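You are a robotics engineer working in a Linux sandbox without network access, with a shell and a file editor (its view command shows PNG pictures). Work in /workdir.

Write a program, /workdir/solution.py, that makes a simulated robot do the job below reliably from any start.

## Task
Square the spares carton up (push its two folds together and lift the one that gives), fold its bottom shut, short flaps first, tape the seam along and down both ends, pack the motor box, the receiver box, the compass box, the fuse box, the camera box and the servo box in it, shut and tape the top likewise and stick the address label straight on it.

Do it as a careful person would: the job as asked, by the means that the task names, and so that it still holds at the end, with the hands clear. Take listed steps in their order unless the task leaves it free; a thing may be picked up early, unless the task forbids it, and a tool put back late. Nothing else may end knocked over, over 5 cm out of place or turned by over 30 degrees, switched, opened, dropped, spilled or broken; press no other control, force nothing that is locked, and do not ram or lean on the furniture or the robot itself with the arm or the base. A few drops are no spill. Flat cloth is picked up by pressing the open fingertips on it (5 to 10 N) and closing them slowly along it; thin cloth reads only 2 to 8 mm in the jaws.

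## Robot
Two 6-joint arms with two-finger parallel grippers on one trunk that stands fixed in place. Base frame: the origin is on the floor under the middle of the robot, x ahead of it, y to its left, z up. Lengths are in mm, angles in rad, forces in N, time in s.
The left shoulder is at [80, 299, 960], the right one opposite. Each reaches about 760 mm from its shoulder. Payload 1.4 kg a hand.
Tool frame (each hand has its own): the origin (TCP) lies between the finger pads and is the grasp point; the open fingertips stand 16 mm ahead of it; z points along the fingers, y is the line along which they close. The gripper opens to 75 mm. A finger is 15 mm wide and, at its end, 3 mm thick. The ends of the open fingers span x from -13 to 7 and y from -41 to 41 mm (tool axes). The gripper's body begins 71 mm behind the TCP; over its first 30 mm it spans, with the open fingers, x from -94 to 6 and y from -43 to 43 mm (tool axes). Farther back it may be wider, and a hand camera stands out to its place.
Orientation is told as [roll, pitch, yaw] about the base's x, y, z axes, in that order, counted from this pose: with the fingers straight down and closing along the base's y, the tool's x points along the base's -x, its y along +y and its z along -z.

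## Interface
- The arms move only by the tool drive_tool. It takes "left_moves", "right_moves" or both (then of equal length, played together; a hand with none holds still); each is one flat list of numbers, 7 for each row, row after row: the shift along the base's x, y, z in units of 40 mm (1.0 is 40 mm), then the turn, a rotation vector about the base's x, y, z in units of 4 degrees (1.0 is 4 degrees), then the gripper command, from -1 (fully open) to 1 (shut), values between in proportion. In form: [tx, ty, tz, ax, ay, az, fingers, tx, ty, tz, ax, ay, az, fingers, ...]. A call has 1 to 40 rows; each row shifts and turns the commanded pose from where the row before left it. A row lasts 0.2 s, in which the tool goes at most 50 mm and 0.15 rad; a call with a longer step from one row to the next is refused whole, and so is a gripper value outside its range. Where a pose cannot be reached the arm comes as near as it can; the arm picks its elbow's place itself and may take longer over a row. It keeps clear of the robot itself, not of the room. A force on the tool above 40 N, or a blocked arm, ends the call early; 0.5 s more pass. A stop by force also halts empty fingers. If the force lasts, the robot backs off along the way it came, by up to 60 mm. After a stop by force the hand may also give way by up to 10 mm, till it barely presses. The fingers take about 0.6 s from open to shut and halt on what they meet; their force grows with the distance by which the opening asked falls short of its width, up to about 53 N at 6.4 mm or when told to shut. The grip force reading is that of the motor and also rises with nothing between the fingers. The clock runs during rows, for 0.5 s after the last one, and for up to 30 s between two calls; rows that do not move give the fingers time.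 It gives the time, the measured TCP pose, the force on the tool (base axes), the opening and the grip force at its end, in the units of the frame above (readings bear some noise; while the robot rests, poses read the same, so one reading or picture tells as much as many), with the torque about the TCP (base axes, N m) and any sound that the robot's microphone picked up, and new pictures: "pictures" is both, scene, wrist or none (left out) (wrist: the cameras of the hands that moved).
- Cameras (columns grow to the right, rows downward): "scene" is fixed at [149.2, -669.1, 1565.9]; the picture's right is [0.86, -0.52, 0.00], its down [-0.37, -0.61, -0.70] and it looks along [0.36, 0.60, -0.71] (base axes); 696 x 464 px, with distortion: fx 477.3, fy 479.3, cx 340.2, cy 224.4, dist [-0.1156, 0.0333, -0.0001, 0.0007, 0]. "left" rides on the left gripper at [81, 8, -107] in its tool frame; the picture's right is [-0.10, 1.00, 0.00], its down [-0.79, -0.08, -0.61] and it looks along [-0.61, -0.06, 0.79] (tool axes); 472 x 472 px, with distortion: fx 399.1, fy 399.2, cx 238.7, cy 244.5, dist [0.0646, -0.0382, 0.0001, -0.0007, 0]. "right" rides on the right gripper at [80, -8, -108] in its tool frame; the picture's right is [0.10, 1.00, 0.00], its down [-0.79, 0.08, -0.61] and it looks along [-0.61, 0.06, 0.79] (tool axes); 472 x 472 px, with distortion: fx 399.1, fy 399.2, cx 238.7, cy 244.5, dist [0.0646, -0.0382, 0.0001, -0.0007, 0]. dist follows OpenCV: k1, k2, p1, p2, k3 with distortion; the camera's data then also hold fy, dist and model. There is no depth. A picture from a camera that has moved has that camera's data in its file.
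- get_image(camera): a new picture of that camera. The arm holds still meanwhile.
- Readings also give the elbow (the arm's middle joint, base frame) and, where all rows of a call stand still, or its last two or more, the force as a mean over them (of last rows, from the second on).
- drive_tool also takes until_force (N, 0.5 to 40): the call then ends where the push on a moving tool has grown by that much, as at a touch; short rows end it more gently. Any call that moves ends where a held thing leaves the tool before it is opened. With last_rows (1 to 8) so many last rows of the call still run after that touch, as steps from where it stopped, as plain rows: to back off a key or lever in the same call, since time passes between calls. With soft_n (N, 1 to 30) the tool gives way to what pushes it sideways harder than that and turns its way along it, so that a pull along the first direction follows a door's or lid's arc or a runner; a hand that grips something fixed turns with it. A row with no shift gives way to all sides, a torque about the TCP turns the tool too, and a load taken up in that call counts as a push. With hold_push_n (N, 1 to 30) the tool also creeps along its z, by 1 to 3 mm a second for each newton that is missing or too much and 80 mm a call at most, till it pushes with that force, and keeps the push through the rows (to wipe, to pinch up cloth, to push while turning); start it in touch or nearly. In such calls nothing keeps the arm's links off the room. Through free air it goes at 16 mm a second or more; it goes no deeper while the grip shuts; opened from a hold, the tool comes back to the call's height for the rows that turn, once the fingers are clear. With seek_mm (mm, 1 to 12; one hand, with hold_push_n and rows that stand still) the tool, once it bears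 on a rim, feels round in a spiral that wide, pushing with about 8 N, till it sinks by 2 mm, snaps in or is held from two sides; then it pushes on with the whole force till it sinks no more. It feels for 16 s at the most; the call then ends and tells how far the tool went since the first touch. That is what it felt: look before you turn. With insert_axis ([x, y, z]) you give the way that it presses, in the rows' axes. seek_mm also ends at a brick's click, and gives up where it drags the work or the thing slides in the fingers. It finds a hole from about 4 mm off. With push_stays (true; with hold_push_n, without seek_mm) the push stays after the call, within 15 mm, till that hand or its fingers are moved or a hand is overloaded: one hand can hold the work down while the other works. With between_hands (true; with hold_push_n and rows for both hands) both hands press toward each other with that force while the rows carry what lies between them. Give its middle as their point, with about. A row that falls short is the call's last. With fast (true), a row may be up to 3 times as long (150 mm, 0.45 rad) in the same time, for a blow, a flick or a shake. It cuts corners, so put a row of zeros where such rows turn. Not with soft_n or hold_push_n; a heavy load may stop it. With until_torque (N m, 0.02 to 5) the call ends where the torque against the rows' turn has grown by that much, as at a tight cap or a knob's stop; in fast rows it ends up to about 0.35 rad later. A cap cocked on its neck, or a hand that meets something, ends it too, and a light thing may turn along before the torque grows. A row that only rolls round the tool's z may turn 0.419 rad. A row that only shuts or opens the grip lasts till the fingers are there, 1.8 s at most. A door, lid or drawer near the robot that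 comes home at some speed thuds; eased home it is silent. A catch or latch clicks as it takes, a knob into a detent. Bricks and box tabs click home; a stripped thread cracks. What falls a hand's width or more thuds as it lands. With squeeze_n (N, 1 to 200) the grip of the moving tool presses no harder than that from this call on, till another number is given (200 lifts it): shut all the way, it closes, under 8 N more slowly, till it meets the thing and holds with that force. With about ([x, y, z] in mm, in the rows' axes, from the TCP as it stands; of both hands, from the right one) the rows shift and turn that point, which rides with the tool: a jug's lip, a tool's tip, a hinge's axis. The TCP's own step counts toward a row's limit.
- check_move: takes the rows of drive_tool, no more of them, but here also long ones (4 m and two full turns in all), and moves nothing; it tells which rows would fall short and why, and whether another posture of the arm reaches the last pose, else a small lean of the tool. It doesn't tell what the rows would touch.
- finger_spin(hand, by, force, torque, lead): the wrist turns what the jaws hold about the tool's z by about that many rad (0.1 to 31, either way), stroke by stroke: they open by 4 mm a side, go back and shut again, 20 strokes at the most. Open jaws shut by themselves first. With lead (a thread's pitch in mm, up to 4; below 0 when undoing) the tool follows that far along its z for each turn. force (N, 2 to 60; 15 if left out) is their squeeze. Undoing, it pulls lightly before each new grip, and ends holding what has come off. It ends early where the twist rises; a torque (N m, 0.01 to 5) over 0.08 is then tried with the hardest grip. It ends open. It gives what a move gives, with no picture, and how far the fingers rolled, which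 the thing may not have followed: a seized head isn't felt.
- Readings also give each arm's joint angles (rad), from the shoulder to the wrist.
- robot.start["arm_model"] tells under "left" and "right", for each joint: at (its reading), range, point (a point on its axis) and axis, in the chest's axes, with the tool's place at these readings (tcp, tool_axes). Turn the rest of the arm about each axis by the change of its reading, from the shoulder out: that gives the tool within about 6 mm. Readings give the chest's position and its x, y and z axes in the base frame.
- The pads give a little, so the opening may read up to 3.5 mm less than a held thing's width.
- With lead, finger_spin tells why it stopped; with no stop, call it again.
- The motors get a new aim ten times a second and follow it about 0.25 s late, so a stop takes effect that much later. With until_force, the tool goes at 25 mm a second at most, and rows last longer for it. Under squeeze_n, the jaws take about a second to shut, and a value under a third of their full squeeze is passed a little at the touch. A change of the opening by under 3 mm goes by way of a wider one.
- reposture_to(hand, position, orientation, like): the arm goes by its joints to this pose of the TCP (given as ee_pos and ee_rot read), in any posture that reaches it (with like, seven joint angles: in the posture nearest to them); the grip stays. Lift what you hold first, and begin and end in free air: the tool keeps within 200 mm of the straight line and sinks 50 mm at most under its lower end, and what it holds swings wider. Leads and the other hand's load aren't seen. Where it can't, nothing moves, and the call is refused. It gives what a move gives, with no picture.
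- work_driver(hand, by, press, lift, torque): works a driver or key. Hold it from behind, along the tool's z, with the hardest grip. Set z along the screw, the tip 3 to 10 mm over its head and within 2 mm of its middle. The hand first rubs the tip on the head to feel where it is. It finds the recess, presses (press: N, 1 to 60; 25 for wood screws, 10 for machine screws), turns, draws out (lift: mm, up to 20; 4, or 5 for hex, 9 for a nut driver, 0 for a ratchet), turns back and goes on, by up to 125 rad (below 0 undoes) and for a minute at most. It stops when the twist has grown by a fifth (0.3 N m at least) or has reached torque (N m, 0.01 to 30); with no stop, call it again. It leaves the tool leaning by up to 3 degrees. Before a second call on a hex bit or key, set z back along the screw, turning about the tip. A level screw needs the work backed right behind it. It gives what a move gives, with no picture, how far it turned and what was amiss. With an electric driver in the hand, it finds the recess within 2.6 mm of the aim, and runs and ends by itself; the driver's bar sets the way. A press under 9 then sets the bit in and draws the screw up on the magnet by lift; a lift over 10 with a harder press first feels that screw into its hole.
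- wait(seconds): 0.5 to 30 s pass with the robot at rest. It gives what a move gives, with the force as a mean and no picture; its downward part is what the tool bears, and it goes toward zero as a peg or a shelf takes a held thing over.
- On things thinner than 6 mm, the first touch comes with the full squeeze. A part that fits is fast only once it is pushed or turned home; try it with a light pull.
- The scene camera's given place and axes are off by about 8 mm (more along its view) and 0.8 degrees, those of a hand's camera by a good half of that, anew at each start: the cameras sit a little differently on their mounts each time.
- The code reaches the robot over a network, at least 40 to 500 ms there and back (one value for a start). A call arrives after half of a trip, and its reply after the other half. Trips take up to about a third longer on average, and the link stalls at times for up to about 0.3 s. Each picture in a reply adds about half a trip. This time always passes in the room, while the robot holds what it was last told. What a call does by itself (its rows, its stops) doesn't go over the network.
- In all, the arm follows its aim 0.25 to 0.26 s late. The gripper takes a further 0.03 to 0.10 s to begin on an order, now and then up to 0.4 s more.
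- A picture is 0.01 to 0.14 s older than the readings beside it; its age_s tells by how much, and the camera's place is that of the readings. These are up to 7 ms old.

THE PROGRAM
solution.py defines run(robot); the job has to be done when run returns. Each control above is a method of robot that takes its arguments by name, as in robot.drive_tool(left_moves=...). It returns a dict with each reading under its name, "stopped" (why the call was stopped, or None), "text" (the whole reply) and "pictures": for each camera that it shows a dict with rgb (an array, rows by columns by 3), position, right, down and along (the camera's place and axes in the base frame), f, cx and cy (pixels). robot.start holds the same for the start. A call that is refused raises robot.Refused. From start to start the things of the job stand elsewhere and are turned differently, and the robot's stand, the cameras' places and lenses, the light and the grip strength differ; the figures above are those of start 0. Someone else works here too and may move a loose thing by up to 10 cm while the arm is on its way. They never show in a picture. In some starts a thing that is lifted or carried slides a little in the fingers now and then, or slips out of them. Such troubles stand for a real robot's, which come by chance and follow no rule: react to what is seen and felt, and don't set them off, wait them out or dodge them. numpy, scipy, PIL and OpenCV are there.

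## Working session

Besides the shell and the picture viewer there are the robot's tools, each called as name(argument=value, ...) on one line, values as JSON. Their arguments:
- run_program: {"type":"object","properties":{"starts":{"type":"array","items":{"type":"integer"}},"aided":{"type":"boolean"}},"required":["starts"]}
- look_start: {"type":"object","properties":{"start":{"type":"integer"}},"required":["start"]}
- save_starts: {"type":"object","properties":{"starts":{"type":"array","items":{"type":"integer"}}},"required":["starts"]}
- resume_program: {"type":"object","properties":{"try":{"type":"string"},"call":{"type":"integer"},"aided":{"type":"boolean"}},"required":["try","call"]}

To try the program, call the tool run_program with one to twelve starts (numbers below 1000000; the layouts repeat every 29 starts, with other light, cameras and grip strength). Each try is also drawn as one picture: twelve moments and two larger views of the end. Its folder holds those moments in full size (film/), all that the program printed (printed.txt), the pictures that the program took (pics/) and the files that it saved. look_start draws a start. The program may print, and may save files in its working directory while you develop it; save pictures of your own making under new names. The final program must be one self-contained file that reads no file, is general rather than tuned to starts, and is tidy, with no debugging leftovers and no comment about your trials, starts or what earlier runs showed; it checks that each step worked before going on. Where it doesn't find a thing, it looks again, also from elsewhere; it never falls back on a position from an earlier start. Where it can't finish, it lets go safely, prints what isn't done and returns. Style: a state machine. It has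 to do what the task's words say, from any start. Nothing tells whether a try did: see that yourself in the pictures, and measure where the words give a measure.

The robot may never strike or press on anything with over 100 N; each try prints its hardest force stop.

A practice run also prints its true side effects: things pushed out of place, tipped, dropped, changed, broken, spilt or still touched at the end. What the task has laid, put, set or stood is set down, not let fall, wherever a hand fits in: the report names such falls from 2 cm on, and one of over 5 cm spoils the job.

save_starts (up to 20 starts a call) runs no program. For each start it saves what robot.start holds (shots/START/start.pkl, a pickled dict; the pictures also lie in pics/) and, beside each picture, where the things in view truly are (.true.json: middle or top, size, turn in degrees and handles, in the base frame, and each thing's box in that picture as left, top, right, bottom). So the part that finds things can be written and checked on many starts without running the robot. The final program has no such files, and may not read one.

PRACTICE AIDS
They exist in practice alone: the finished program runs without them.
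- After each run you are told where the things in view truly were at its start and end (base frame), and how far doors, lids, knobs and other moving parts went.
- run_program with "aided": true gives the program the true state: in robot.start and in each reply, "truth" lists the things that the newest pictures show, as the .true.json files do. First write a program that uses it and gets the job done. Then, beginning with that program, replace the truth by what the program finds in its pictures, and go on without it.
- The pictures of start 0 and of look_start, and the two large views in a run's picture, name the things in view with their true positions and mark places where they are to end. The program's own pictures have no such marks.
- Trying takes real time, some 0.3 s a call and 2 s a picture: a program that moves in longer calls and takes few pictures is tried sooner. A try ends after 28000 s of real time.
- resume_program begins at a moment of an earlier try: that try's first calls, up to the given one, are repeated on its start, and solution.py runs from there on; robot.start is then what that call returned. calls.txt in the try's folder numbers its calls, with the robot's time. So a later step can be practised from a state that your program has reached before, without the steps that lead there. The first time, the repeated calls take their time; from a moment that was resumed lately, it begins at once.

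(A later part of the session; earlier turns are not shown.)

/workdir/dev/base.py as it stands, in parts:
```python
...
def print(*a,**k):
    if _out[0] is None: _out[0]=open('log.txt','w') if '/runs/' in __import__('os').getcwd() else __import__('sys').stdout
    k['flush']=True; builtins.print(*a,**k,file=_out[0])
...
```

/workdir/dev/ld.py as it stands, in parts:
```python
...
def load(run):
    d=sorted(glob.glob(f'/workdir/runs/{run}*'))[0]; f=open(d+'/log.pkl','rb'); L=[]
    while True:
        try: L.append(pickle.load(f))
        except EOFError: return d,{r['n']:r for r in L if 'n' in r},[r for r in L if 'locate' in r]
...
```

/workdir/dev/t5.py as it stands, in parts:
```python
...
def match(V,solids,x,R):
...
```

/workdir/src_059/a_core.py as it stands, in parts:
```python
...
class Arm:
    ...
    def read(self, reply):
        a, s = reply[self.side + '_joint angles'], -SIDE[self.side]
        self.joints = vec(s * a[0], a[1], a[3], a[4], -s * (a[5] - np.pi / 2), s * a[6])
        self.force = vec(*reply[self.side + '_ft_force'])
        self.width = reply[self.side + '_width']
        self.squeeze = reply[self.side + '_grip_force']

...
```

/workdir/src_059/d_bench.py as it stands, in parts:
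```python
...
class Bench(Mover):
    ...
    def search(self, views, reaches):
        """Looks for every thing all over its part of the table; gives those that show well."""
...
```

```bash
cd /workdir && grep -n "showing motor" -B6 -A3 runs/059_start87/log.txt | cut -c1-150; ls runs/059_start87/p46*; cat dev/sh.py; sed -n 1,221p src/c_sight.py
```

```text
229-  #454 L[412 21 814] e[0 -1 0] F[0 0 1] w46 th=88 
230-  #455 L[408 22 773] e[-1 0 -1] F[-2 3 0] w46 th=88 
231-  #456 L[409 22 767] e[0 0 3] F[2 0 4] w46 th=88 
232-  #457 L[409 22 766] e[0 0 3] F[1 0 4] w46 th=88 
233-  #458 L[409 22 767] e[0 0 3] F[0 1 0] w54 th=88 
234-  #459 L[414 22 928] e[2 1 -2] F[0 0 0] w54 lt=-57 rt=-61 th=88 
235: showing motor -0.09
236: showing motor -0.10
237-!! TROUBLE the motor box does not show in its place
238-  #466 L[370 33 969] e[0 -1 0] F[0 0 0] w75 R[280 -290 960] e[0 0 0] F[-1 0 0] w75 lt=-57 rt=-61 th=88 
239-  #467 R[284 -292 974] e[4 -2 3] F[0 0 -2] w75 lt=-57 rt=-61 th=88 
runs/059_start87/p460_left.png
runs/059_start87/p462_left.png
runs/059_start87/p463_scene.png
runs/059_start87/p464_left.png
runs/059_start87/p465_right.png
import sys,cv2,glob,numpy as np
R=glob.glob(f'/workdir/runs/{sys.argv[1]}*')[0]; H=int(sys.argv[2]); cols=int(sys.argv[3]); ims=[]
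for a in sys.argv[4:]:
    c={'s':'scene','S':'scene','l':'left','r':'right'}[a[-1]]; im=cv2.imread(f'{R}/p{int(a[:-1]):03d}_{c}.png')
    if im is None: print('missing',a); continue
    if a[-1]=='s': im=im[90:350,190:450]
    im=cv2.resize(im,(int(im.shape[1]*H/im.shape[0]),H),interpolation=cv2.INTER_AREA if H<im.shape[0] else cv2.INTER_CUBIC)
    cv2.putText(im,a,(4,16),0,.55,(0,0,255),2); ims.append(im)
rows=[np.hstack(ims[i:i+cols]) for i in range(0,len(ims),cols)]; W=max(r.shape[1] for r in rows)
cv2.imwrite('/workdir/v/a.png',np.vstack([np.pad(r,((0,0),(0,W-r.shape[1]),(0,0))) for r in rows]))
from b_things import *  # build: skip


# ---------------------------------------------------------------- seeing

MOUNTS = {'left': (vec(79.8, 8.1, -107.9), turn([-0.4971, -0.5479, 1.6013])),
          'right': (vec(79.8, -8.1, -107.9), turn([-0.5337, -0.4848, 1.4151]))}
SAG = np.r_[np.zeros(8), -1.6, 0, rad(-0.78)]
CHAIN_DOUBT = np.r_[rad([0.6, 0.4, 0.4, 2.7, 2, 2.5]), 8, 3, 1, rad([0.25, 0.35])]
MOUNT_DOUBT = vec(3, 3, 5.5, 0.006, 0.006, 0.006)
DOUBTS = {'scene': vec(10, 10, 15, 0.016, 0.016, 0.016), **dict.fromkeys(SIDE, np.r_[MOUNT_DOUBT, CHAIN_DOUBT])}
PLAY = {'scene': vec(1, 1, 2, 0.001, 0.001, 0.001), **dict.fromkeys(SIDE, vec(1, 1, 1, 0.004, 0.004, 0.004))}
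HUES = {'red': (2, 15, 0.55), 'orange': (22, 13, 0.65), 'tape': (39, 24, 0.6), 'card': (34, 20, 0.33), 'yellow': (49, 15, 0.65),
        'green': (132, 46, 0.36), 'blue': (215, 24, 0.52), 'purple': (278, 38, 0.42)}
SEEN_TIP = vec(3.5, 2.8, 16.8)


def true_chain(side, errors):
    return Chain(side, SAG + errors[..., 6:])


def sample(image, pixels):
    return map_coordinates(image, [pixels[..., 1], pixels[..., 0]], order=1, mode='nearest')


class View:
    """One picture, freed of distortion and colour cast, with the camera's pose as the robot reads it."""

    def __init__(self, camera, picture, arms, casts):
        self.camera = camera
        self.focal, self.centre = vec(picture['f'], picture.get('fy', picture['f'])), vec(picture['cx'], picture['cy'])
        lens = np.array([[self.focal[0], 0, self.centre[0]], [0, self.focal[1], self.centre[1]], [0, 0, 1]])
        self.size = picture['rgb'].shape[1::-1]
        maps = cv2.initUndistortRectifyMap(lens, vec(*picture.get('dist', [0] * 5)), None, lens, self.size, cv2.CV_32FC1)
        rgb = cv2.remap(np.float32(picture['rgb']), *maps, cv2.INTER_LINEAR, borderMode=cv2.BORDER_REPLICATE)
        rgb = cv2.GaussianBlur(rgb, (0, 0), 0.7) + 1
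        grey = rgb[(rgb.min(-1) > 0.82 * rgb.max(-1)) & (abs(rgb.max(-1) - 160) < 85)]
        grey = grey if len(grey) > 3000 else np.full((1, 3), 150.0)
        casts.append(np.median(grey / grey.mean(1, keepdims=True), 0))
        self.rgb = np.float32(rgb / np.median(casts[:12], 0) / np.median(grey))
        self.hue, self.saturation, self.value = cv2.split(cv2.cvtColor(self.rgb, cv2.COLOR_RGB2HSV))
        self.given = vec(*picture['position']), turn(turn_of(np.column_stack([picture[k] for k in ('right', 'down', 'along')])))
        self.arms = {side: (arm.joints, arm.width) for side, arm in arms.items()}
        self.play = PLAY[camera]
        if camera in SIDE:
            self.play = self.play * (1 + norm(arms[camera].aim.force) / 4 + arms[camera].load.weight / 2)
            axes = self.given[1] @ MOUNTS[camera][1].T
            self.joints = Chain(camera).posture(self.given[0] - axes @ MOUNTS[camera][0], axes)[0]
        self.place, self.axes = self.given
        self.open = np.ones(self.value.shape, np.float32)
        self.tints = {}

    def eye(self, errors):
        """The camera's true pose, given the errors of its mount and, for a hand's camera, of the joints."""
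        place, axes = self.given
        if self.camera in SIDE:
            place, axes = true_chain(self.camera, errors).tool(self.joints)
            place, axes = place + axes @ MOUNTS[self.camera][0], axes @ MOUNTS[self.camera][1]
        return place + axes @ errors[:3], axes @ turn(errors[3:6])

    def settle(self, errors):
        """Takes the camera's true pose and marks where the robot's own arms are in the way."""
        self.place, self.axes = self.eye(errors[self.camera])
        self.open[:] = 0
        self.open[7:-7, 7:-7] = 1
        for side, (joints, width) in self.arms.items():
            if side == self.camera:
                place, axes = true_chain(side, errors[side]).tool(self.joints)
                finger = np.array([(x, width / 2 + y, z) for z, xs, ys in [(18, (-12, 6), (-2, 5)), (-42, (-50, 8), (-2, 27)),
                                                                           (-71, (-94, 8), (-3, 28))] for x in xs for y in ys])
                for solid in (finger, finger * vec(1, -1, 1), block((-42, 0, -80), (104, 130, 26)).corners()):
                    cv2.fillConvexPoly(self.open, cv2.convexHull(np.int32(self.pixels(place + solid @ axes.T))), 0)
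                continue
            middles, radii = true_chain(side, errors[side]).balls(joints, width)
            for pixel, depth, radius in zip(self.pixels(middles[0]), self.depths(middles[0]), radii):
                if depth > radius:
                    cv2.circle(self.open, np.int32(pixel), int((radius + 14) * self.focal[0] / depth), 0, -1)

    def depths(self, points):
        return (points - self.place) @ self.axes[:, 2]

    def pixels(self, points):
        local = (points - self.place) @ self.axes
        return local[..., :2] / np.maximum(local[..., 2:], 10) * self.focal + self.centre

    def tint(self, name):
        """How much each pixel has a colour, from 0 to 1."""
        if name not in self.tints:
            if name in HUES:
                hue, width, full = HUES[name]
                share = np.clip(1.25 * self.saturation / full - 0.25, 0, 1) * np.clip((width - abs(wrap(self.hue - hue))) / 6, 0, 1)
            elif name in SHEET_PROBES:
                share = np.clip(0.5 + (0.82 - self.rgb[..., 2] / self.rgb[..., 0]) * (4 if name == 'ink' else -4), 0, 1)
            else:
                share = (0.85 - self.value) / 0.4 if name == 'dark' else (self.value - 0.6) / 0.9
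                share = np.clip(share, 0, 1) * np.clip(((0.45 if name == 'dark' else 0.3) - self.saturation) / 0.2, 0, 1)
            self.tints[name] = np.uint8(255 * share)
        return self.tints[name] / np.float32(255)

    def evidence(self, name):
        """1 where a colour shows, a little under 0 where it does not and 0 where nothing can be seen."""
        return cv2.GaussianBlur(np.clip(2.4 * self.tint(name) - 0.8, -0.2, 1) * self.open, (0, 0), 1.5)

    def outline(self, blocks):
        """Points that should show on the outlines of the blocks: two corners and a share for each, its normal and its block."""
        corners = [b.corners() for b in blocks]
        firsts, stacked = np.cumsum([0] + [len(c) for c in corners]), np.concatenate(corners)
        pixels, ahead = self.pixels(stacked), self.depths(stacked) > 10
        covered, rows = {}, [np.zeros((0, 4))]
        for index, b in enumerate(blocks):
            own = slice(firsts[index], firsts[index + 1])
            if b.tint and ahead[own].any():
                hull = firsts[index] + cv2.convexHull(np.float32(pixels[own]), returnPoints=False)[:, 0]
                cover = covered.setdefault(b.tint, np.zeros_like(self.open))
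                cv2.fillConvexPoly(cover, np.int32(pixels[hull] * 8), 1, shift=3)
                following = np.roll(hull, -1)
                lengths = norm(pixels[following] - pixels[hull], axis=1) * (ahead[hull] & ahead[following])
                marks = np.r_[0, np.cumsum(np.minimum(lengths, 400))]
                edge, share = np.divmod(np.interp(np.arange(2, marks[-1], 7), marks, range(len(marks))), 1)
                edge = edge.astype(int)
                keep = (np.minimum(share, 1 - share) * lengths[edge] > 2) | bool(b.radii)
                rows.append(np.c_[hull[edge], following[edge], share, np.full(len(edge), index)][keep])
        rows = np.concatenate(rows)
        a, b, owner = rows[:, [0, 1, 3]].astype(int).T
        points = stacked[a] + rows[:, 2:3] * (stacked[b] - stacked[a])
        normals = (pixels[b] - pixels[a])[:, ::-1] * (1, -1)
        normals /= norm(normals, axis=1, keepdims=True) + 1e-9
        spots = self.pixels(points)
        shows = (sample(self.open, spots + 3 * normals) > 0.9) & (sample(self.open, spots - 3 * normals) > 0.9)
        for index, other in enumerate(blocks):
            own, others = shows & (owner == index), shows & (owner != index)
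            shows[others] = ~other.hides(self.place, points[others])
            for step in (2.5, 6) if own.any() else ():
                shows[own] &= sample(covered[other.tint], spots[own] + step * normals[own]) < 0.3
        return a[shows], b[shows], rows[shows, 2:3], points[shows], normals[shows], owner[shows]

    def edges(self, tint, spots, normals, reach):
        """How far along its normal from each spot the colour ends (nan where it does not)."""
        steps = np.arange(-reach - 3, reach + 4)
        line = spots[:, None] + steps[:, None] * normals[:, None]
        share = sample(self.tint(tint), line)
        drop = (share[:, :-6] + share[:, 1:-5] + share[:, 2:-4] - share[:, 4:-2] - share[:, 5:-1] - share[:, 6:]) / 3
        drop *= sample(self.open, line[:, 6:])
        best = (drop * (1 - 0.4 * abs(steps[3:-3]) / reach)).argmax(1)
        fine = steps[best + 3, None] + np.arange(-2, 2.1, 0.5)
        colours = np.stack([sample(self.rgb[..., k], spots[:, None] + fine[..., None] * normals[:, None]) for k in range(3)], -1)
        slope = (np.diff(colours, axis=1) ** 2).sum(-1) + 1e-9
        return np.where(drop[np.arange(len(best)), best] > 0.3, (slope * (fine[:, 1:] - 0.25)).sum(1) / slope.sum(1), np.nan)


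@dataclass
class Finding:
    """A thing as the pictures show it, the number of outline points that should show and the share of them that does."""
    thing: Thing
    count: int
    support: float
    doubt: np.ndarray

    def __lt__(self, other):
        return self.support < other.support


class Sight:
    """Fits the things' shapes to pictures, and with them the errors of the cameras' mounts and of the joints."""

    def __init__(self):
        self.errors = {camera: np.zeros(len(doubt)) for camera, doubt in DOUBTS.items()}
        self.tips = {}
        self.random = np.random.default_rng(0)

    def find_tips(self, side, views):
        """The open fingertips are the highest points of what stays dark in all pictures of a hand."""
        light = np.uint8(230 * np.mean([np.minimum(view.value + view.saturation, 1.1) for view in views], 0))
        tips = []
        for left in (85, 295):
            _, dark = cv2.threshold(light[155:275, left:left + 100], 0, 1, cv2.THRESH_BINARY_INV | cv2.THRESH_OTSU)
            _, labels, sizes, _ = cv2.connectedComponentsWithStats(cv2.morphologyEx(dark, cv2.MORPH_OPEN, None))
            rows, columns = np.nonzero(labels == 1 + sizes[1:, cv2.CC_STAT_AREA].argmax())
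            tips.append((left + columns[rows < rows.min() + 4].mean(), 155 + rows.min()))
        self.tips[side] = (tips - views[0].centre) / views[0].focal
        self.errors[side][:3] = least_squares(lambda shift: self.tip_misses(side, np.r_[shift, 0, 0, 0]), np.zeros(3)).x

    def tip_misses(self, side, errors):
        place, axes = MOUNTS[side]
        local = (((SEEN_TIP + 37.5 * Y) * [(1, -1, 1), (1, 1, 1)] - place) @ axes - errors[:3]) @ turn(errors[3:6])
        return 400 * (local[:, :2] / local[:, 2:] - self.tips[side]).ravel()

    def probes(self, thing):
        """Points within the coloured parts of a thing, by colour."""
        if thing.name == 'sheet':
            return {tint: thing.place + points @ thing.axes.T for tint, points in SHEET_PROBES.items()}
        points = {}
        for b in thing.blocks:
            if b.tint:
                corners = b.corners()[::7 if b.radii else 1]
                points.setdefault(b.tint, []).extend([*(b.middle + share * (corners - b.middle) for share in (0.92, 0.55))])
        return {tint: self.random.permutation(np.concatenate(found))[:90] for tint, found in points.items()}

    def best_of(self, score, tried, jitter, rounds=7):
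        """Improves on the best of the tried guesses by ever smaller random changes."""
        for k in range(rounds):
            best = tried[np.argsort(-score(tried))[:60 // (k + 1)]]
            tried = np.r_[best, best[self.random.integers(len(best), size=500)] + self.random.normal(size=(500, len(jitter))) * jitter * 0.65 ** k]
        return tried[score(tried).argmax()]

    def seek(self, thing, views, span, degrees, shun=()):
        """The thing, slid by up to span (x, y) and turned by up to so many degrees to where its colours show best."""
        probes = {tint: points - thing.middle for tint, points in self.probes(thing).items()}
        maps = [(view, tint, view.evidence(tint)) for view in views for tint in probes]
        limits = vec(*span, degrees)

        def score(guesses):
            places = thing.middle + guesses * (1, 1, 0)
            points = {tint: places[:, None] + p @ about(2, rad(guesses[:, 2])).swapaxes(1, 2) for tint, p in probes.items()}
            total = sum(cv2.remap(seen, np.float32(view.pixels(points[tint])), None, cv2.INTER_LINEAR).mean(1) for view, tint, seen in maps)
            return total - 99 * sum(b.distance(places) < 25 for b in shun) - 99 * (abs(guesses) > 1.3 * limits).any(1)

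        count = int(np.clip(np.prod(span) / 20, 600, 6000))
        best = self.best_of(score, self.random.uniform(-1, 1, (count, 3)) * limits, np.minimum(limits / 3, (20, 20, 25)))
        return thing.slid(thing.middle + best, best[2])
```

```bash
cd /workdir && python3 dev/sh.py 059_start87 400 3 460l 462l 463s; cat dev/ld.py
```

```text
import sys; sys.path.insert(0,'/workdir/dev')
from dj import *
CASTS={}
def load(run):
    d=sorted(glob.glob(f'/workdir/runs/{run}*'))[0]; f=open(d+'/log.pkl','rb'); L=[]
    while True:
        try: L.append(pickle.load(f))
        except EOFError: return d,{r['n']:r for r in L if 'n' in r},[r for r in L if 'locate' in r]
def state(run,n): return pickle.load(open(sorted(glob.glob(f'/workdir/runs/{run}*'))[0]+f'/state{n}.pkl','rb'))
def view(d,R,n,errors):
    r=R[n]; c,P=list(r['pictures'].items())[0]
    v=View(c,dict(P,rgb=cv2.imread(f'{d}/p{n:03d}_{c}.png')[:,:,::-1]),{h:types.SimpleNamespace(joints=r['joints'][h],width=r['widths'][h],aim=Aim(X,np.eye(3),0,r.get('forces',{}).get(h,0*X)),load=Load(r.get('weights',{}).get(h,0))) for h in SIDE},CASTS.setdefault((d,c),[])); v.settle(errors); v.n=n; return v
```

View /workdir/v/a.png

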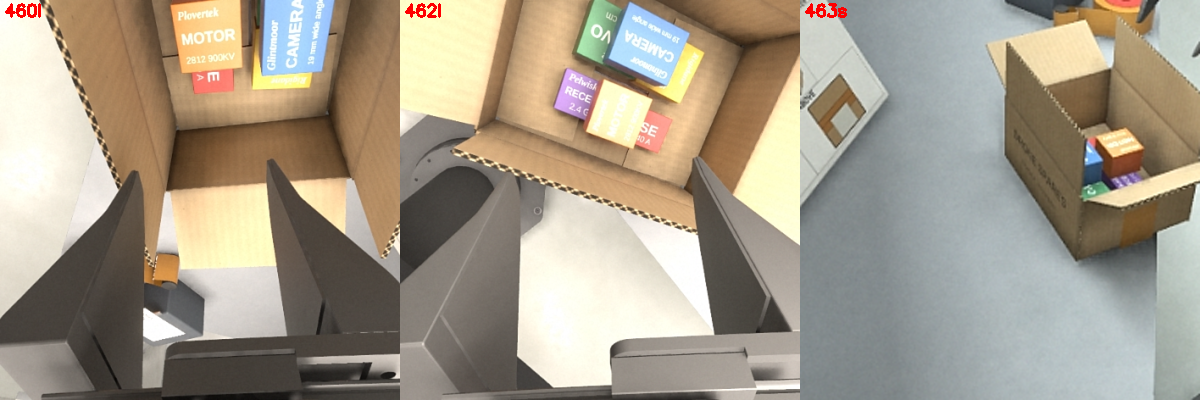

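```bash
cd /workdir && cat > /tmp/s1.py <<'E'
import glob,re,collections,numpy as np
S=collections.defaultdict(list)
for f in sorted(glob.glob('/workdir/runs/05[279]*/log.txt')):
    for l in open(f):
        m=re.match(r' (see\[[^]]*\]|hold#\d+) (NONE )?([a-z]+).*sup([\d.]+)/(\d+)',l)
        if m: S[m[1][:3],m[3]].append((float(m[4]),int(m[5]),f.split('/')[-2][:3]+'_'+f.split('start')[1].split('/')[0],m[1][3:],bool(m[2])))
for k,v in sorted(S.items()):
    if k[1]=='carton': continue
    v.sort(); print(k,len(v),np.percentile([x[0] for x in v],(5,25,50)).round(2),*[f"{x[0]}/{x[1]}@{x[2]}{x[3]}{'N'*x[4]}" for x in v[:4]])
E
python3 /tmp/s1.py | cut -c1-210; python3 - <<'E'
import cv2,numpy as np
for n,(x,y) in {460:(240,12),462:(262,150)}.items():
    im=cv2.imread(f'/workdir/runs/059_start87/p{n}_left.png'); p=im[y-12:y+12,x-20:x+20].reshape(-1,3)[:,::-1]; print(n,np.percentile(p,(10,30,50),axis=0).tolist())
E
```

```text
('hol', 'camera') 94 [0.98 1.   1.  ] 0.92/52@052_37d#438 0.92/53@052_37d#435 0.95/58@057_62d#483 0.97/58@057_62d#480
('hol', 'compass') 89 [0.96 1.   1.  ] 0.76/55@052_35d#53 0.76/55@052_35d#56 0.92/53@052_56d#330 0.93/41@059_87d#87
('hol', 'fuse') 82 [0.97 1.   1.  ] 0.94/33@059_92d#57 0.94/33@059_92d#60 0.97/30@052_41d#56 0.97/35@059_113d#72
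('hol', 'gun') 298 [0.85 0.91 0.95] 0.73/74@057_69d#43 0.78/74@057_81d#43 0.8/147@059_94d#286 0.8/151@059_94d#203
('hol', 'motor') 91 [0.94 1.   1.  ] 0.79/52@052_35d#436 0.87/47@052_47d#490 0.89/46@052_41d#384 0.9/49@059_89d#478
('hol', 'receiver') 70 [1. 1. 1.] 0.98/56@059_97d#360 1.0/39@057_73d#72 1.0/39@057_73d#75 1.0/40@052_37d#53
('hol', 'servo') 90 [0.94 1.   1.  ] 0.88/59@052_41d#273 0.89/55@052_47d#113 0.92/52@052_47d#116 0.93/60@052_41d#270
('see', 'camera') 49 [1. 1. 1.] 0.85/66@059_109[384] 1.0/45@059_87[402] 1.0/49@057_62[475] 1.0/50@059_97[377]
('see', 'compass') 50 [0.82 1.   1.  ] 0.07/58@059_101[86]N 0.73/48@059_101[88, 89] 0.8/55@057_62[82] 0.84/61@052_35[48]
('see', 'feeder') 24 [0.72 0.78 0.84] 0.64/215@059_107[577, 578]N 0.72/371@059_107[580, 577, 581] 0.73/202@052_47[618, 619] 0.75/155@052_46[493, 494]
('see', 'fuse') 43 [1. 1. 1.] 0.85/34@059_113[370] 1.0/44@052_55[63] 1.0/49@052_37[390] 1.0/49@057_77[428]
('see', 'gun') 245 [0.83 0.91 0.93] 0.5/40@059_92[552, 553]N 0.65/55@057_62[643, 644]N 0.65/82@057_79[521, 522]N 0.68/176@052_35[623]N
('see', 'label') 14 [1. 1. 1.] 1.0/9@059_107[607, 608]N 1.0/26@059_92[604, 605] 1.0/30@059_113[673, 674] 1.0/31@057_81[600, 601]
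('see', 'motor') 63 [0.   0.86 1.  ] 0.0/0@059_87[509, 510]N 0.0/0@059_87[515, 512, 516]N 0.0/0@059_87[518, 515, 519]N 0.0/0@059_87[545, 542, 546]N
('see', 'receiver') 37 [1. 1. 1.] 0.38/55@052_45[354]N 1.0/42@052_45[356, 357] 1.0/53@059_92[369] 1.0/54@057_73[67]
('see', 'servo') 49 [0.9 1.  1. ] 0.45/60@059_90[67]N 0.83/65@059_90[322] 0.84/64@059_109[52] 1.0/51@052_47[108]
460 [[238.9, 196.0, 124.0], [251.7, 211.0, 141.0], [255.0, 218.0, 151.0]]
462 [[252.0, 248.0, 192.0], [254.0, 252.0, 198.0], [255.0, 254.0, 203.5]]
```

```bash
cd /workdir && dev/lq 059_start97 549 611 | grep -v "^  #5[5-8]" | cut -c1-150; for s in 89 90 92 97 109 94 101 107 113; do grep -E "see.*carton\[" runs/059_start$s/log.txt | tail -n 1 | cut -c1-50| tr '\n' ' '; grep labelfit runs/059_start$s/log.txt | tr '\n' ' '; grep "see.*label" runs/059_start$s/log.txt | cut -c15-50; done
```

```text
--- 059_start97
 #549 L[444 151 808] e[2 -5 8] F[1 7 0] w64 R[425 -72 798] e[-4 1 -2] F[0 -8 -1] 
 #550 L[444 178 805] e[2 -1 5] F[1 0 0] w64 R[424 -93 800] e[-4 2 0] F[0 1 0] 
 see552 carton[432 40 792] D85 sh88 d[1 0 0]-0 true sh88 sup0.97/286
== return_gun #556 t=1182
 see557 NONE gun[327 -448 769] y57 sup1.00/6
 see560 gun[325 -448 769] y57 d[-3 0 0]-0 sup0.90/192
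 see563 gun[326 -449 769] y57 d[-2 -1 0]-1 sup0.91/179
 hold#568 gun [-3 -2 -5] [0 0 0] d[-1 4 4] sup0.93/73
 hold#571 gun [2 1 2] [0 -1 0] d[3 1 1] sup0.97/79
 see576 gun[452 -219 769] y10 d[0 -1 0]-0 sup0.94/205
== peel_label #578 t=1220
 see580 feeder[546 -393 815] y2 d[0 -2 0]+0 sup0.83/161
 #584 R[476 -400 822] e[0 -2 2] F[-1 0 0] w28 
 #585 R[476 -399 821] e[1 -1 0] F[0 -1 1] w28 
 #586 R[500 -394 816] e[1 1 1] F[0 -1 2] w28 
 #587 R[501 -394 820] e[2 1 5] F[-1 0 0] !! stopped in row 5 (right hand): the held thing left the tool; the commanded pose is now the measured one
 #588 R[509 -393 819] e[0 0 0] F[0 -1 0] 
 #589 R[474 -393 925] e[0 1 -3] F[2 -1 -1] 
== stick_label #590 t=1248
 #592 R[396 -29 911] e[-1 1 -3] F[1 1 -1] 
 #593 R[395 -29 913] e[-1 0 -1] F[-1 0 0] 
 labelfit sup0.80/100 [-3 -2 -4]
 #597 R[397 -28 857] e[-2 0 3] F[-1 -1 1] 
 #600 L[399 35 844] e[-2 2 -1] F[-1 0 6] 
 #601 R[398 -28 857] e[-1 1 3] F[1 1 0] w10 
 #602 R[397 -81 866] e[-1 -3 3] F[0 1 0] w10 
 #604 L[434 58 846] e[1 -4 1] F[-1 -1 -1] 
 #605 L[433 61 886] e[0 -2 1] F[0 0 0] 
== retire #606 t=1288
 see608 label[420 19 845] y77 d[1 -2 0]-0 sup1.00/47
== end #611 t=1297
 see[596, 598, 599] carton[434 38 793] D90 sh88 fl  labelfit sup0.83/82 [-3 0 -6]  label[424 6 845] y87 d[0 -1 0]+0 su
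 see[582, 584, 585] carton[432 39 792] D110 sh88 f  labelfit sup0.90/89 [2 -7 -5]  label[436 1 845] y108 d[0 0 0]+0 su
 see[547, 549, 550] carton[429 42 793] D89 sh88 fl  labelfit sup0.54/85 [3 1 0]  label[413 6 845] y85 d[1 -1 0]-0 su
 see[552, 554, 555] carton[432 40 792] D85 sh88 fl  labelfit sup0.80/100 [-3 -2 -4]  label[420 19 845] y77 d[1 -2 0]-0 s
 see[554, 556, 557] carton[431 41 792] D100 sh87 f  labelfit sup0.99/83 [7 -5 -5]  label[422 2 845] y92 d[1 -2 0]-0 su
 see[620, 622, 623] carton[431 40 793] D90 sh88 fl  labelfit sup0.84/91 [-4 -3 -8]  label[413 16 846] y83 d[1 -1 1]+0 s
 see[581, 583, 584] carton[428 40 793] D79 sh87 fl  labelfit sup0.87/83 [-2 -2 -7]  label[414 10 846] y76 d[2 1 1]+0 su
 see[552, 554, 555] carton[430 39 794] D95 sh88 fl  labelfit sup0.92/74 [9 -6 -4]  NONE label[416 6 845] y91 sup1.00/9
 see[621, 623, 624] carton[435 39 794] D90 sh87 fl  labelfit sup0.81/78 [-2 -3 -1]  label[419 7 846] y85 d[1 0 1]-0 sup
```

```bash
cd /workdir && ls runs/059_start92/p59*; python3 dev/sh.py 059_start92 400 3 591l 592s 604l; dev/lq 059_start94 204 236 | cut -c1-140
```

```text
runs/059_start92/p591_left.png
runs/059_start92/p592_scene.png
--- 059_start94
== tape_seam #204 t=409
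 hold#208 gun [-3 1 1] [-1 3 0] d[1 3 2] sup0.86/185
 #209 R[524 -113 876] e[-3 1 -5] F[2 0 0] w22 
 #210 R[525 -113 879] e[-2 2 -2] F[0 0 0] w22 
 #211 R[527 -114 882] e[0 1 1] F[1 0 0] w22 
 #212 L[417 -7 920] e[-7 7 -4] F[-3 2 17] w43 R[516 -103 886] e[-2 3 5] F[5 -3 1] w22 rip
 #213 L[417 -7 920] e[-7 7 -4] F[-4 3 16] w43 R[515 -103 919] e[-3 3 4] F[2 -3 0] w22 rip
 #214 L[415 -5 919] e[-8 9 -5] F[0 0 17] w43 R[502 -92 934] e[1 -3 -2] F[-1 1 7] w22 rip
 #215 L[415 -5 919] e[-8 9 -5] F[-1 1 18] w43 R[489 -74 936] e[9 -6 0] F[1 -1 5] w22 rip
 #216 L[415 -5 919] e[-8 9 -5] F[-1 1 17] w43 R[470 -55 935] e[10 -6 -1] F[2 -1 7] w22 rip
 #217 L[428 70 920] e[-1 5 -4] F[0 0 17] 
 #218 L[428 70 920] e[-1 5 -4] F[0 0 16] R[430 -20 935] e[4 -6 -1] F[2 2 6] w22 rip, rip
 #219 L[428 70 920] e[-1 5 -4] F[-1 0 16] R[394 11 934] e[3 -9 -2] F[1 1 5] w22 rip, rip
 #220 L[427 70 920] e[-2 5 -4] F[0 0 17] R[358 46 934] e[2 -9 -2] F[-1 -4 4] w22 rip
 #221 L[427 70 920] e[-3 5 -4] F[2 -2 17] R[346 61 929] e[7 -10 17] F[-5 6 3] w22 rip
 #222 L[425 69 920] e[-4 4 -4] F[2 0 17] R[361 29 936] e[22 -42 24] F[1 2 1] w22 rip
 #223 L[425 69 920] e[-4 4 -4] F[2 -2 15] R[365 23 935] e[25 -48 40] F[0 -1 6] w22 snap, rip
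!! TROUBLE the tape has torn
 #227 L[430 66 934] e[2 0 7] F[1 1 0] R[285 151 1061] e[2 0 6] F[0 1 -1] w22 
 #228 R[214 94 1243] e[2 -4 6] F[0 0 -1] w22 snap
 #229 R[214 94 1243] e[1 -3 6] F[0 0 0] w22 
 #230 R[213 98 1241] e[0 0 4] F[1 1 1] w22 
 #231 L[423 151 978] e[1 1 4] F[0 -1 0] w8 
 #232 L[423 151 977] e[1 1 3] F[0 0 1] w8 
 #233 L[422 151 975] e[0 1 1] F[0 0 0] w8 
 hold#236 gun [2 -2 -1] [0 -1 0] d[1 -1 0] sup0.89/151
```

View /workdir/v/a.png

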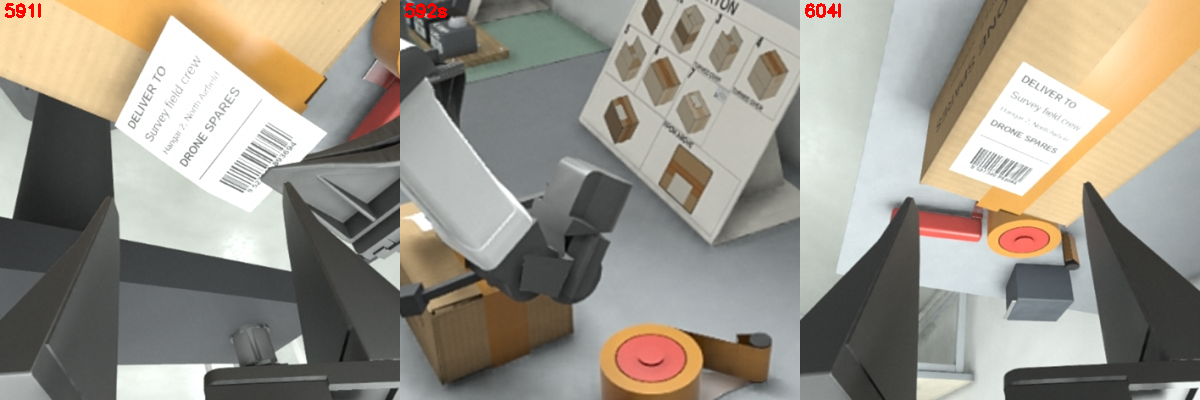

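```bash
cd /workdir && cat > dev/te.py <<'E'
import sys; sys.path.insert(0,'/workdir/dev')
from ld import *
import re
for d in sorted(glob.glob(f'/workdir/runs/{sys.argv[1]}*')):
    L=open(d+'/log.txt').read().split('== ')
    for s in L:
        if s.startswith('tape_seam'):
            n=int(re.search(r'#(\d+)',s)[1]); st=pickle.load(open(f'{d}/state{n}.pkl','rb')); c=st['things']['carton']; top,seam,far=c.lid(); B=np.array([seam,far,Z])
            o=[]
            for l in s.split('\n'):
                m=re.search(r'L\[([^]]*)\] e\[([^]]*)\].*R\[([^]]*)\] e\[([^]]*)\] F\[([^]]*)\]',l)
                if m: v=[np.array(x.split(),float) for x in m.groups()]; e=B@v[3]; o.append(f"{e[0]:.0f},{e[1]:.0f},{e[2]:.0f}"+('s' if 'snap' in l else '' if 'rip' in l else '_'))
            print(d.split('start')[1],st['end'][0],f'{c.seam:.0f}',*o)
E
python3 dev/te.py 059 | sed 's/-0,/0,/g; s/,-0/,0/g'
```

```text
101 b 135 2,-2,-2 3,-3,-4 -2,-4,-4 -8,0,-3 -8,1,-3 -5,-1,-4 -7,-3,-4 -4,-1,-2 -8,-5,1 -8,-2,2 -7,-1,4 -5,-1,3s 3,4,4_
101 t 134 4,-3,-1 4,-2,-1 -4,-3,-2 -11,1,-1 -12,2,-2 -8,-1,-1 -8,-3,-2 -8,-3,-3 -4,-3,0 -4,-1,4 -4,0,4 -2,1,3s 1,5,5_
107 b 137 3,-1,3 4,-1,2 -2,-1,-3 -10,1,-3 -11,2,-3_ -8,0,-4 -7,-2,-4 -7,-3,-3 -8,-4,-3 -6,-4,9 -5,-1,9_ -6,-2,8 -6,-1,6_ -4,1,7s 1,6,10_
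107 t 134 6,-2,-1 6,1,0 1,-1,-2 -6,3,-1 -7,3,-1_ -6,2,-1 -4,1,-1 -5,-2,-2 -5,-2,-2 -3,-4,0 -2,-3,1 -2,-3,2 -1,-1,-1s 4,4,6_
109 b 136 6,-1,2 4,-3,1 -3,-3,-3 -8,1,-2 -8,2,-2_ -6,1,-3 -6,-2,-3 -8,-5,-2 -6,-5,-3 -4,-6,5 -4,-3,5 -4,-2,5_ -1,0,6s 0,4,6_
109 t 136 5,-1,-1 4,1,0 1,-2,0 -9,3,1 -10,4,0_ -7,1,-1 -6,3,-1 -6,-1,0 -6,-2,-2 -3,-4,1 -3,-4,3 -3,-3,4 -1,1,2s 1,4,6_
113 b 136 4,1,5 4,1,4 -4,-1,-3 -9,1,-3 -9,1,-2 -6,-3,-2 -8,-2,-1 -8,-3,0 -8,-5,5 -7,-1,7 -8,-2,10_ -4,1,8s -6,-16,-22_
113 t 137 4,0,0 4,-1,0 2,-4,-4 -6,1,-3 -7,3,-2 -4,-1,-2 -4,-2,0 -6,0,0 -7,-8,1 -8,-7,3 -8,-5,2 -5,-1,2s -4,-22,-27_
87 b 139 8,-2,1 7,-1,0 -1,-2,-3 -7,1,-1 -8,2,-2 -4,0,-3 -5,-4,-3 -5,-5,-4 -4,-6,4 -3,-2,5 -3,-2,5_ -2,1,5s 0,4,5_
89 b 137 4,-2,0 4,-1,-1 1,-4,-3 -6,0,-3 -6,0,-3 -4,-1,-3 -4,-3,-3 -4,-3,-2 -5,-6,3 -6,-3,5 -5,-2,5 -3,0,4s 5,4,7_
89 t 135 4,-1,-3 4,1,0 -1,-1,-2 -7,4,-2 -8,4,-3 -7,4,-2 -4,1,-2 -5,-1,-3 -4,-4,0 -4,-2,4 -3,-1,4 -1,3,1s 3,6,5_
90 b 137 2,-1,1 1,-1,1 -1,-2,-2 -10,2,-2 -8,2,-2 -7,0,-1 -6,-2,-1 -6,-4,0 -5,-5,4 -3,-2,6 -4,-2,6_ -2,2,6s 1,5,8_
90 t 134 3,0,-2 2,2,-2 -1,0,-3 -10,3,-2 -8,3,-2 -7,2,-1 -7,0,-1 -7,-1,-2 -4,-2,-1 -4,-1,3 -4,-1,2 -3,1,1s 1,5,6_
92 b 137 3,0,3 1,-1,2 -3,-2,-3 -8,2,-2 -7,3,-3 -3,-2,-2 -6,-2,-1 -5,-2,-1 -6,-4,5 -7,0,8 -6,1,6 -5,2,6s 1,7,8_
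92 t 135 2,-1,-2 2,1,0 -1,-1,-3 -11,3,-3 -12,3,-4 -8,3,-3 -6,-1,-2 -6,-1,-2 -8,-4,-1 -8,-2,1 -7,-1,2 -6,1,1s 3,6,4_
94 b 135 4,1,5 4,0,4 -3,-1,-2 -11,2,0 -11,3,-1 -7,-1,-1 -8,-4,-2 -8,-5,-2 -12,-2,17 -45,-14,24 -52,-17,40s -1,1,6_
94 b 134 6,-2,3 6,-2,2 -1,-1,-2 -6,1,-2 -7,0,-2 -6,-1,-1 -6,-6,-2 -4,-4,-2 -4,-3,5 -4,-2,5 -4,-2,6_ -1,1,7s 2,6,7_
94 t 134 4,0,0 4,0,2 -2,-1,-2 -8,1,-2 -8,2,-2 -7,-1,-1 -6,-1,-1 -6,-4,-1 -6,-4,2 -4,-3,4 -4,-3,4 -4,0,4s -1,5,7_
97 b 134 3,-3,3 2,-4,1 -4,-3,-2 -9,-1,0 -8,0,-1 -6,-3,-1 -5,-5,0 -8,-6,-1 -4,-6,6 -5,-3,7 -5,-3,7_ -2,-1,7s 1,4,9_
97 t 135 2,-2,-1 3,0,1 1,-3,-2 -7,1,-1 -8,3,-2 -5,-1,-1 -4,-3,-1 -4,-3,-1 -7,-7,0 -6,-6,2 -6,-3,3 -4,-2,2s 1,3,5_
```

```bash
cd /workdir && sed -n '/^class Arm/,$p' src/a_core.py
```

```text
class Arm:
    """One arm: its readings, what it was last told, and its chain of links as drawn and as it truly is."""

    def __init__(self, side, reply):
        self.side = side
        self.chain = self.nominal = Chain(side)
        self.load = Load()
        self.read(reply)
        self.adopt_reading()

    def read(self, reply):
        a, s = reply[self.side + '_joint angles'], -SIDE[self.side]
        self.joints = vec(s * a[0], a[1], a[3], a[4], -s * (a[5] - np.pi / 2), s * a[6])
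        self.force = vec(*reply[self.side + '_ft_force'])
        self.width = reply[self.side + '_width']
        self.squeeze = reply[self.side + '_grip_force']

    def adopt_reading(self):
        """Goes on from where the arm is: after a stop the robot takes the measured pose as its command."""
        self.aim, self.wanted, self.drag = self.now(), self.joints, np.zeros(6)
        self.told = self.nominal.tool(self.motors(self.aim)[0])

    def now(self):
        return self.aim_of(self.joints, 0.0 if self.squeeze > 3 else self.width)

    def aim_of(self, q, opening):
        return Aim(*self.chain.tool(q), opening)

    def posture(self, aim):
        return self.chain.posture(aim.place, aim.axes)[0]

    def motors(self, aim):
        """The joint command with which the soft arm rests at the aim, and its margin to the limits."""
        q, margin = self.chain.posture(aim.place, aim.axes)
        loads = [(aim.point, aim.force), (self.load.middle, self.load.weight * Z)]
        command = q + sum(self.chain.torques(q, point, force) / STIFFNESS for point, force in loads if force.any())
        return command, np.minimum(margin, joint_margin(command))

    def step(self, aim):
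        """The shift and turn that take the arm on to the aim, with a lead against its joints' friction."""
        q = self.motors(aim)[0]
        self.drag = np.clip(self.drag + q - self.wanted, -FRICTION, FRICTION)
        place, axes = self.nominal.tool(np.clip(q + self.drag, JOINT_LOW + 0.005, JOINT_HIGH - 0.005))
        step = np.r_[place - self.told[0], turn_of(axes @ self.told[1].T)]
        self.told, self.wanted, self.aim = (place, axes), q, aim
        return step

    def learn_droop(self, share):
        """Takes a share of what the hand lacks of its aim, in free air, into the commands from now on."""
        aim, now = self.aim_of(self.posture(self.aim), 0), self.now()
        shift, angle = aim.place - now.place, turn_of(aim.axes @ now.axes.T)
        if norm(shift) > 10 and (self.force + self.load.weight * Z) @ unit(shift) < -6:
            raise Trouble(f'the {self.side} hand has met something')
        self.told = self.told[0] - share * shift, turn(-share * angle) @ self.told[1]

    def reached(self):
        """Where the aim's spot has truly got to."""
        return replace(self.now(), point=self.aim.point).spot

    def margin(self, aim):
        """How far the command for an aim stays from the joints' limits and from the trunk; below zero it cannot be given."""
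        q, margin = self.motors(aim)
        middles, radii = self.nominal.balls(q, aim.opening)
        room = np.min([(b.distance(middles) - radii)[:, 5:].min(1) for b in TRUNK], 0)
        return np.minimum(margin, room.reshape(np.shape(margin)) / 100)

    def room(self, aim, blocks):
        """How far the arm stays from its limits and, but for its fingers, from the table and the blocks."""
        middles, radii = self.chain.balls(self.posture(aim), aim.opening)
        gaps = np.min([middles[..., 2] - TABLE, *(b.distance(middles) for b in blocks)], 0) - radii
        return np.minimum(150 * self.margin(aim), gaps[:, radii > 10].min(1))

    def eased(self, aim, most=45, margin=0.04):
        """The aim, pitched about its spot by as little as brings it within reach."""
        axis, tried = np.cross(Z, heading(np.degrees(self.posture(aim)[0]))), []
        for degrees in sorted(range(-most, most + 1), key=abs):
            pitched = Aim.at(aim.spot, turn(axis * rad(degrees)) @ aim.axes, aim.opening, aim.force, aim.point)
            tried.append((self.margin(pitched), pitched))
            if tried[-1][0] >= margin:
                break
        return max(tried, key=lambda pair: pair[0])[1]


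class Mover:
    """Drives both arms along straight lines or along planned ways round the things on the table."""

    def __init__(self, robot):
        self.robot = robot
        self.arms = {side: Arm(side, robot.start) for side in SIDE}
        self.left, self.right = self.arms['left'], self.arms['right']
        self.random = np.random.default_rng(0)
        self.heard = []

    def obstacles(self):
        return TRUNK

    def send(self, **arguments):
        reply = self.robot.drive_tool(**arguments)
        for arm in self.arms.values():
            arm.read(reply)
        self.heard += (reply.get('heard') or '').replace(',', ' ').split()
        return reply

    def play(self, rows, **options):
        """Sends rows of aims (one dict by side for each row), forty to a call."""
        moves = {side + '_moves': [] for side in rows[0]}
        for row in rows:
            steps = {side: self.arms[side].step(aim) for side, aim in row.items()}
            parts = 1 + int(max(max(norm(step[:3]) / 49, norm(step[3:]) / 0.148) for step in steps.values()))
            for side, step in steps.items():
                moves[side + '_moves'] += np.r_[step[:3] / 40 / parts, step[3:] / rad(4) / parts, 1 - row[side].opening / 37.5].tolist() * parts
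        for first in range(0, max(map(len, moves.values())), 40 * 7):
            reply = self.send(**{key: numbers[first:first + 40 * 7] for key, numbers in moves.items()}, **options)
            shortfalls = np.array(re.findall(r'short by ([\d.]+) mm and ([\d.]+) rad', reply['text']), float).reshape(-1, 2)
            if reply['stopped'] or (shortfalls.sum(0) > (5, 0.07)).any():
                for side in SIDE if reply['stopped'] else rows[0]:
                    self.arms[side].adopt_reading()
                raise Trouble('a move ended early: ' + str(reply['stopped'] or 'out of reach'))

    def rows_for(self, side, start, goal, speed):
        """How many rows a hand needs from one aim to the next, as a real number."""
        arm = self.arms[side]
        places, axes = arm.nominal.tool([arm.motors(start.toward(goal, share))[0] for share in np.linspace(0, 1, 5)])
        shift = norm(np.diff(places, axis=0), axis=1).max()
        angle = norm(turn_of(axes[1:] @ axes[:-1].swapaxes(1, 2)), axis=1).max()
        return 4 * max(shift / (min(speed, goal.speed) * 0.2), angle / min(0.135, 0.04 + speed / 1800))

    def move(self, speed=120, rest=0, squeeze=None, **ways):
        """Moves hands straight from aim to aim; two ways of equal length keep in step at every aim."""
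        ways = {side: [self.arms[side].aim, *(way if isinstance(way, list) else [way])] for side, way in ways.items()}
        costs = {side: np.array([self.rows_for(side, a, b, speed) + 1e-3 for a, b in zip(way, way[1:])])
                 for side, way in ways.items()}
        if len({len(way) for way in ways.values()}) == 1:
            costs = dict.fromkeys(ways, np.max(list(costs.values()), 0))
        count = int(max(cost.sum() for cost in costs.values())) + 1
        rows = [{} for _ in range(count)]
        for side, way in ways.items():
            marks = np.r_[0, np.cumsum(costs[side])]
            for row, t in zip(rows, np.interp(np.arange(1, count + 1) / count, marks / marks[-1], range(len(way)))):
                i = min(int(t), len(way) - 2)
                row[side] = way[i].toward(way[i + 1], t - i)
        self.play(rows + rows[-1:] * rest, **({'squeeze_n': squeeze} if squeeze else {}))

    def fingers(self, side, opening, rest=2, squeeze=None):
        self.move(rest=rest, squeeze=squeeze, **{side: self.arms[side].aim.opened(opening)})

    def gaps(self, side, q, opening, blocks, laden=True):
        """For each posture and each ball of an arm, its distance from the table, the blocks and the other arm; and the radii."""
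        arm, other = self.arms[side], self.arms[OTHER[side]]
        middles, radii = arm.chain.balls(q, opening, arm.load.balls if laden else ())
        gap = middles[..., 2] - TABLE
        for b in blocks:
            gap = np.minimum(gap, b.distance(middles))
        (theirs,), sizes = other.chain.balls(other.posture(other.aim), other.aim.opening, other.load.balls)
        squares = (middles ** 2).sum(-1)[..., None] - 2 * middles @ theirs.T + (theirs ** 2).sum(-1)
        return (np.minimum(gap, (np.sqrt(abs(squares)) - sizes - 12).min(-1)) - radii)[:, 1:], radii[1:]

    def slack(self, side, aims, blocks, laden=False):
        """For each aim, the room that the arm keeps from its limits and from the blocks; thin parts need less of it."""
        arm = self.arms[side]
        q, margin = arm.chain.posture(np.array([aim.place for aim in aims]), np.array([aim.axes for aim in aims]))
        room, within = 150 * margin, margin > 0
        gaps, radii = self.gaps(side, q[within], aims[0].opening, blocks, laden)
        room[within] = np.minimum(room[within], (gaps * (0.7 + 8 / radii)).min(1))
        return room

    def roomy(self, side, aim, blocks=(), most=30):
        """The aim, turned about its spot by as little as keeps the arm well within its limits and clear of the blocks."""
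        arm, best = self.arms[side], np.zeros(3)
        for scale in most * 0.4 ** np.arange(3):
            turns = best + scale * LATTICE
            turns = turns[norm(turns, axis=1) <= most]
            room = arm.room(Aim.at(aim.spot, turn(rad(turns)) @ aim.axes, aim.opening, aim.force, aim.point), blocks)
            best = turns[np.argmax(np.minimum(room, 14) + 2 * np.minimum(room, 6) - norm(turns, axis=1) / 3)]
        return Aim.at(aim.spot, turn(rad(best)) @ aim.axes, aim.opening, aim.force, aim.point)

    def plan(self, side, goal, room=28):
        """A way in joint space to the goal that keeps clear of everything known: two random trees, then short cuts."""
        arm, blocks = self.arms[side], self.obstacles()
        low, high = np.maximum(JOINT_LOW + 0.1, vec(-1.4, -0.7, 0.7, -9, -9, -9)), np.minimum(JOINT_HIGH - 0.1, vec(1.4, 1.3, 9, 9, 9, 9))
        ends = np.array([arm.posture(arm.aim), arm.posture(goal)])
        scale = np.maximum(STRIDE, 250 * (arm.load.weight > 2))
        at_ends = self.gaps(side, ends, goal.opening, blocks)[0]

        def free(a, b):
            q = np.linspace(a, b, int(norm((b - a) * scale) / 14) + 2)
            from_ends = norm((q[:, None] - ends) * scale, axis=-1)
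            needed = np.minimum(room, (at_ends - 42 / room + room / 230 * from_ends[..., None]).min(1))
            return all((self.gaps(side, q[k::3], goal.opening, blocks)[0] >= needed[k::3]).all() for k in range(min(3, len(q))))

        way = list(ends) if free(*ends) else None
        trees = [[[ends[0]]], [[ends[1]]]]
        for attempt in range(500 if way is None else 0):
            centre = ends[0] + (ends[1] - ends[0]) * self.random.choice([0, 1, self.random.random()])
            spread = self.random.uniform(15, 90 + attempt)
            q = np.clip(centre + spread * (self.random.normal(size=6) - vec(0, 0.6, 0.4, 0, 0, 0)) / scale, low, high)
            reached = []
            for tree in trees:
                branch = min(tree, key=lambda path: norm((path[-1] - q) * scale))
                if free(branch[-1], q):
                    tree.append(branch + [q])
                    reached.append(branch)
            if len(reached) == 2:
                way = reached[0] + [q] + reached[1][::-1]
                break
        if way is None and room > 7:
            return self.plan(side, goal, room // 2)
        if way is None:
            raise Trouble(f'no free way for the {side} arm')
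        for _ in range(40):
            if len(way) > 2:
                i, j = sorted(self.random.choice(len(way) - 1, 2, replace=False))
                a, b = (way[k] + (way[k + 1] - way[k]) * self.random.choice([end, self.random.random()]) for k, end in [(i, 0), (j, 1)])
                if free(a, b):
                    way = way[:i + 1] + [a, b] + way[j + 1:]
                    way = way[:1] + [q for before, q in zip(way, way[1:]) if norm(q - before) > 1e-9]
        steps = [q for a, b in zip(way, way[1:]) for q in np.linspace(a, b, int(norm((b - a) * scale) / 45) + 2)[1:]]
        return [arm.aim_of(q, goal.opening) for q in steps[:-1]] + [goal]

    def travel(self, **goals):
        """Takes the hands through free air to their goals, one after the other."""
        for side, goal in goals.items():
            if self.arms[side].margin(goal) < 0:
                raise Trouble(f'a place is out of reach of the {side} arm')
            if self.arms[side].aim.opening > goal.opening + 20:
                self.fingers(side, goal.opening, 1)
            self.move(speed=220, rest=2, **{side: self.plan(side, goal)})
            self.arms[side].learn_droop(0.6)

    def home_in(self, *sides):
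        """Makes up for what hands in free air still lack of their aims."""
        for _ in range(2):
            astray = {side: self.arms[side].aim for side in sides if norm(self.arms[side].reached() - self.arms[side].aim.spot) > 1.5}
            for side in astray:
                self.arms[side].learn_droop(0.9)
            if astray:
                self.move(rest=1, **astray)
```

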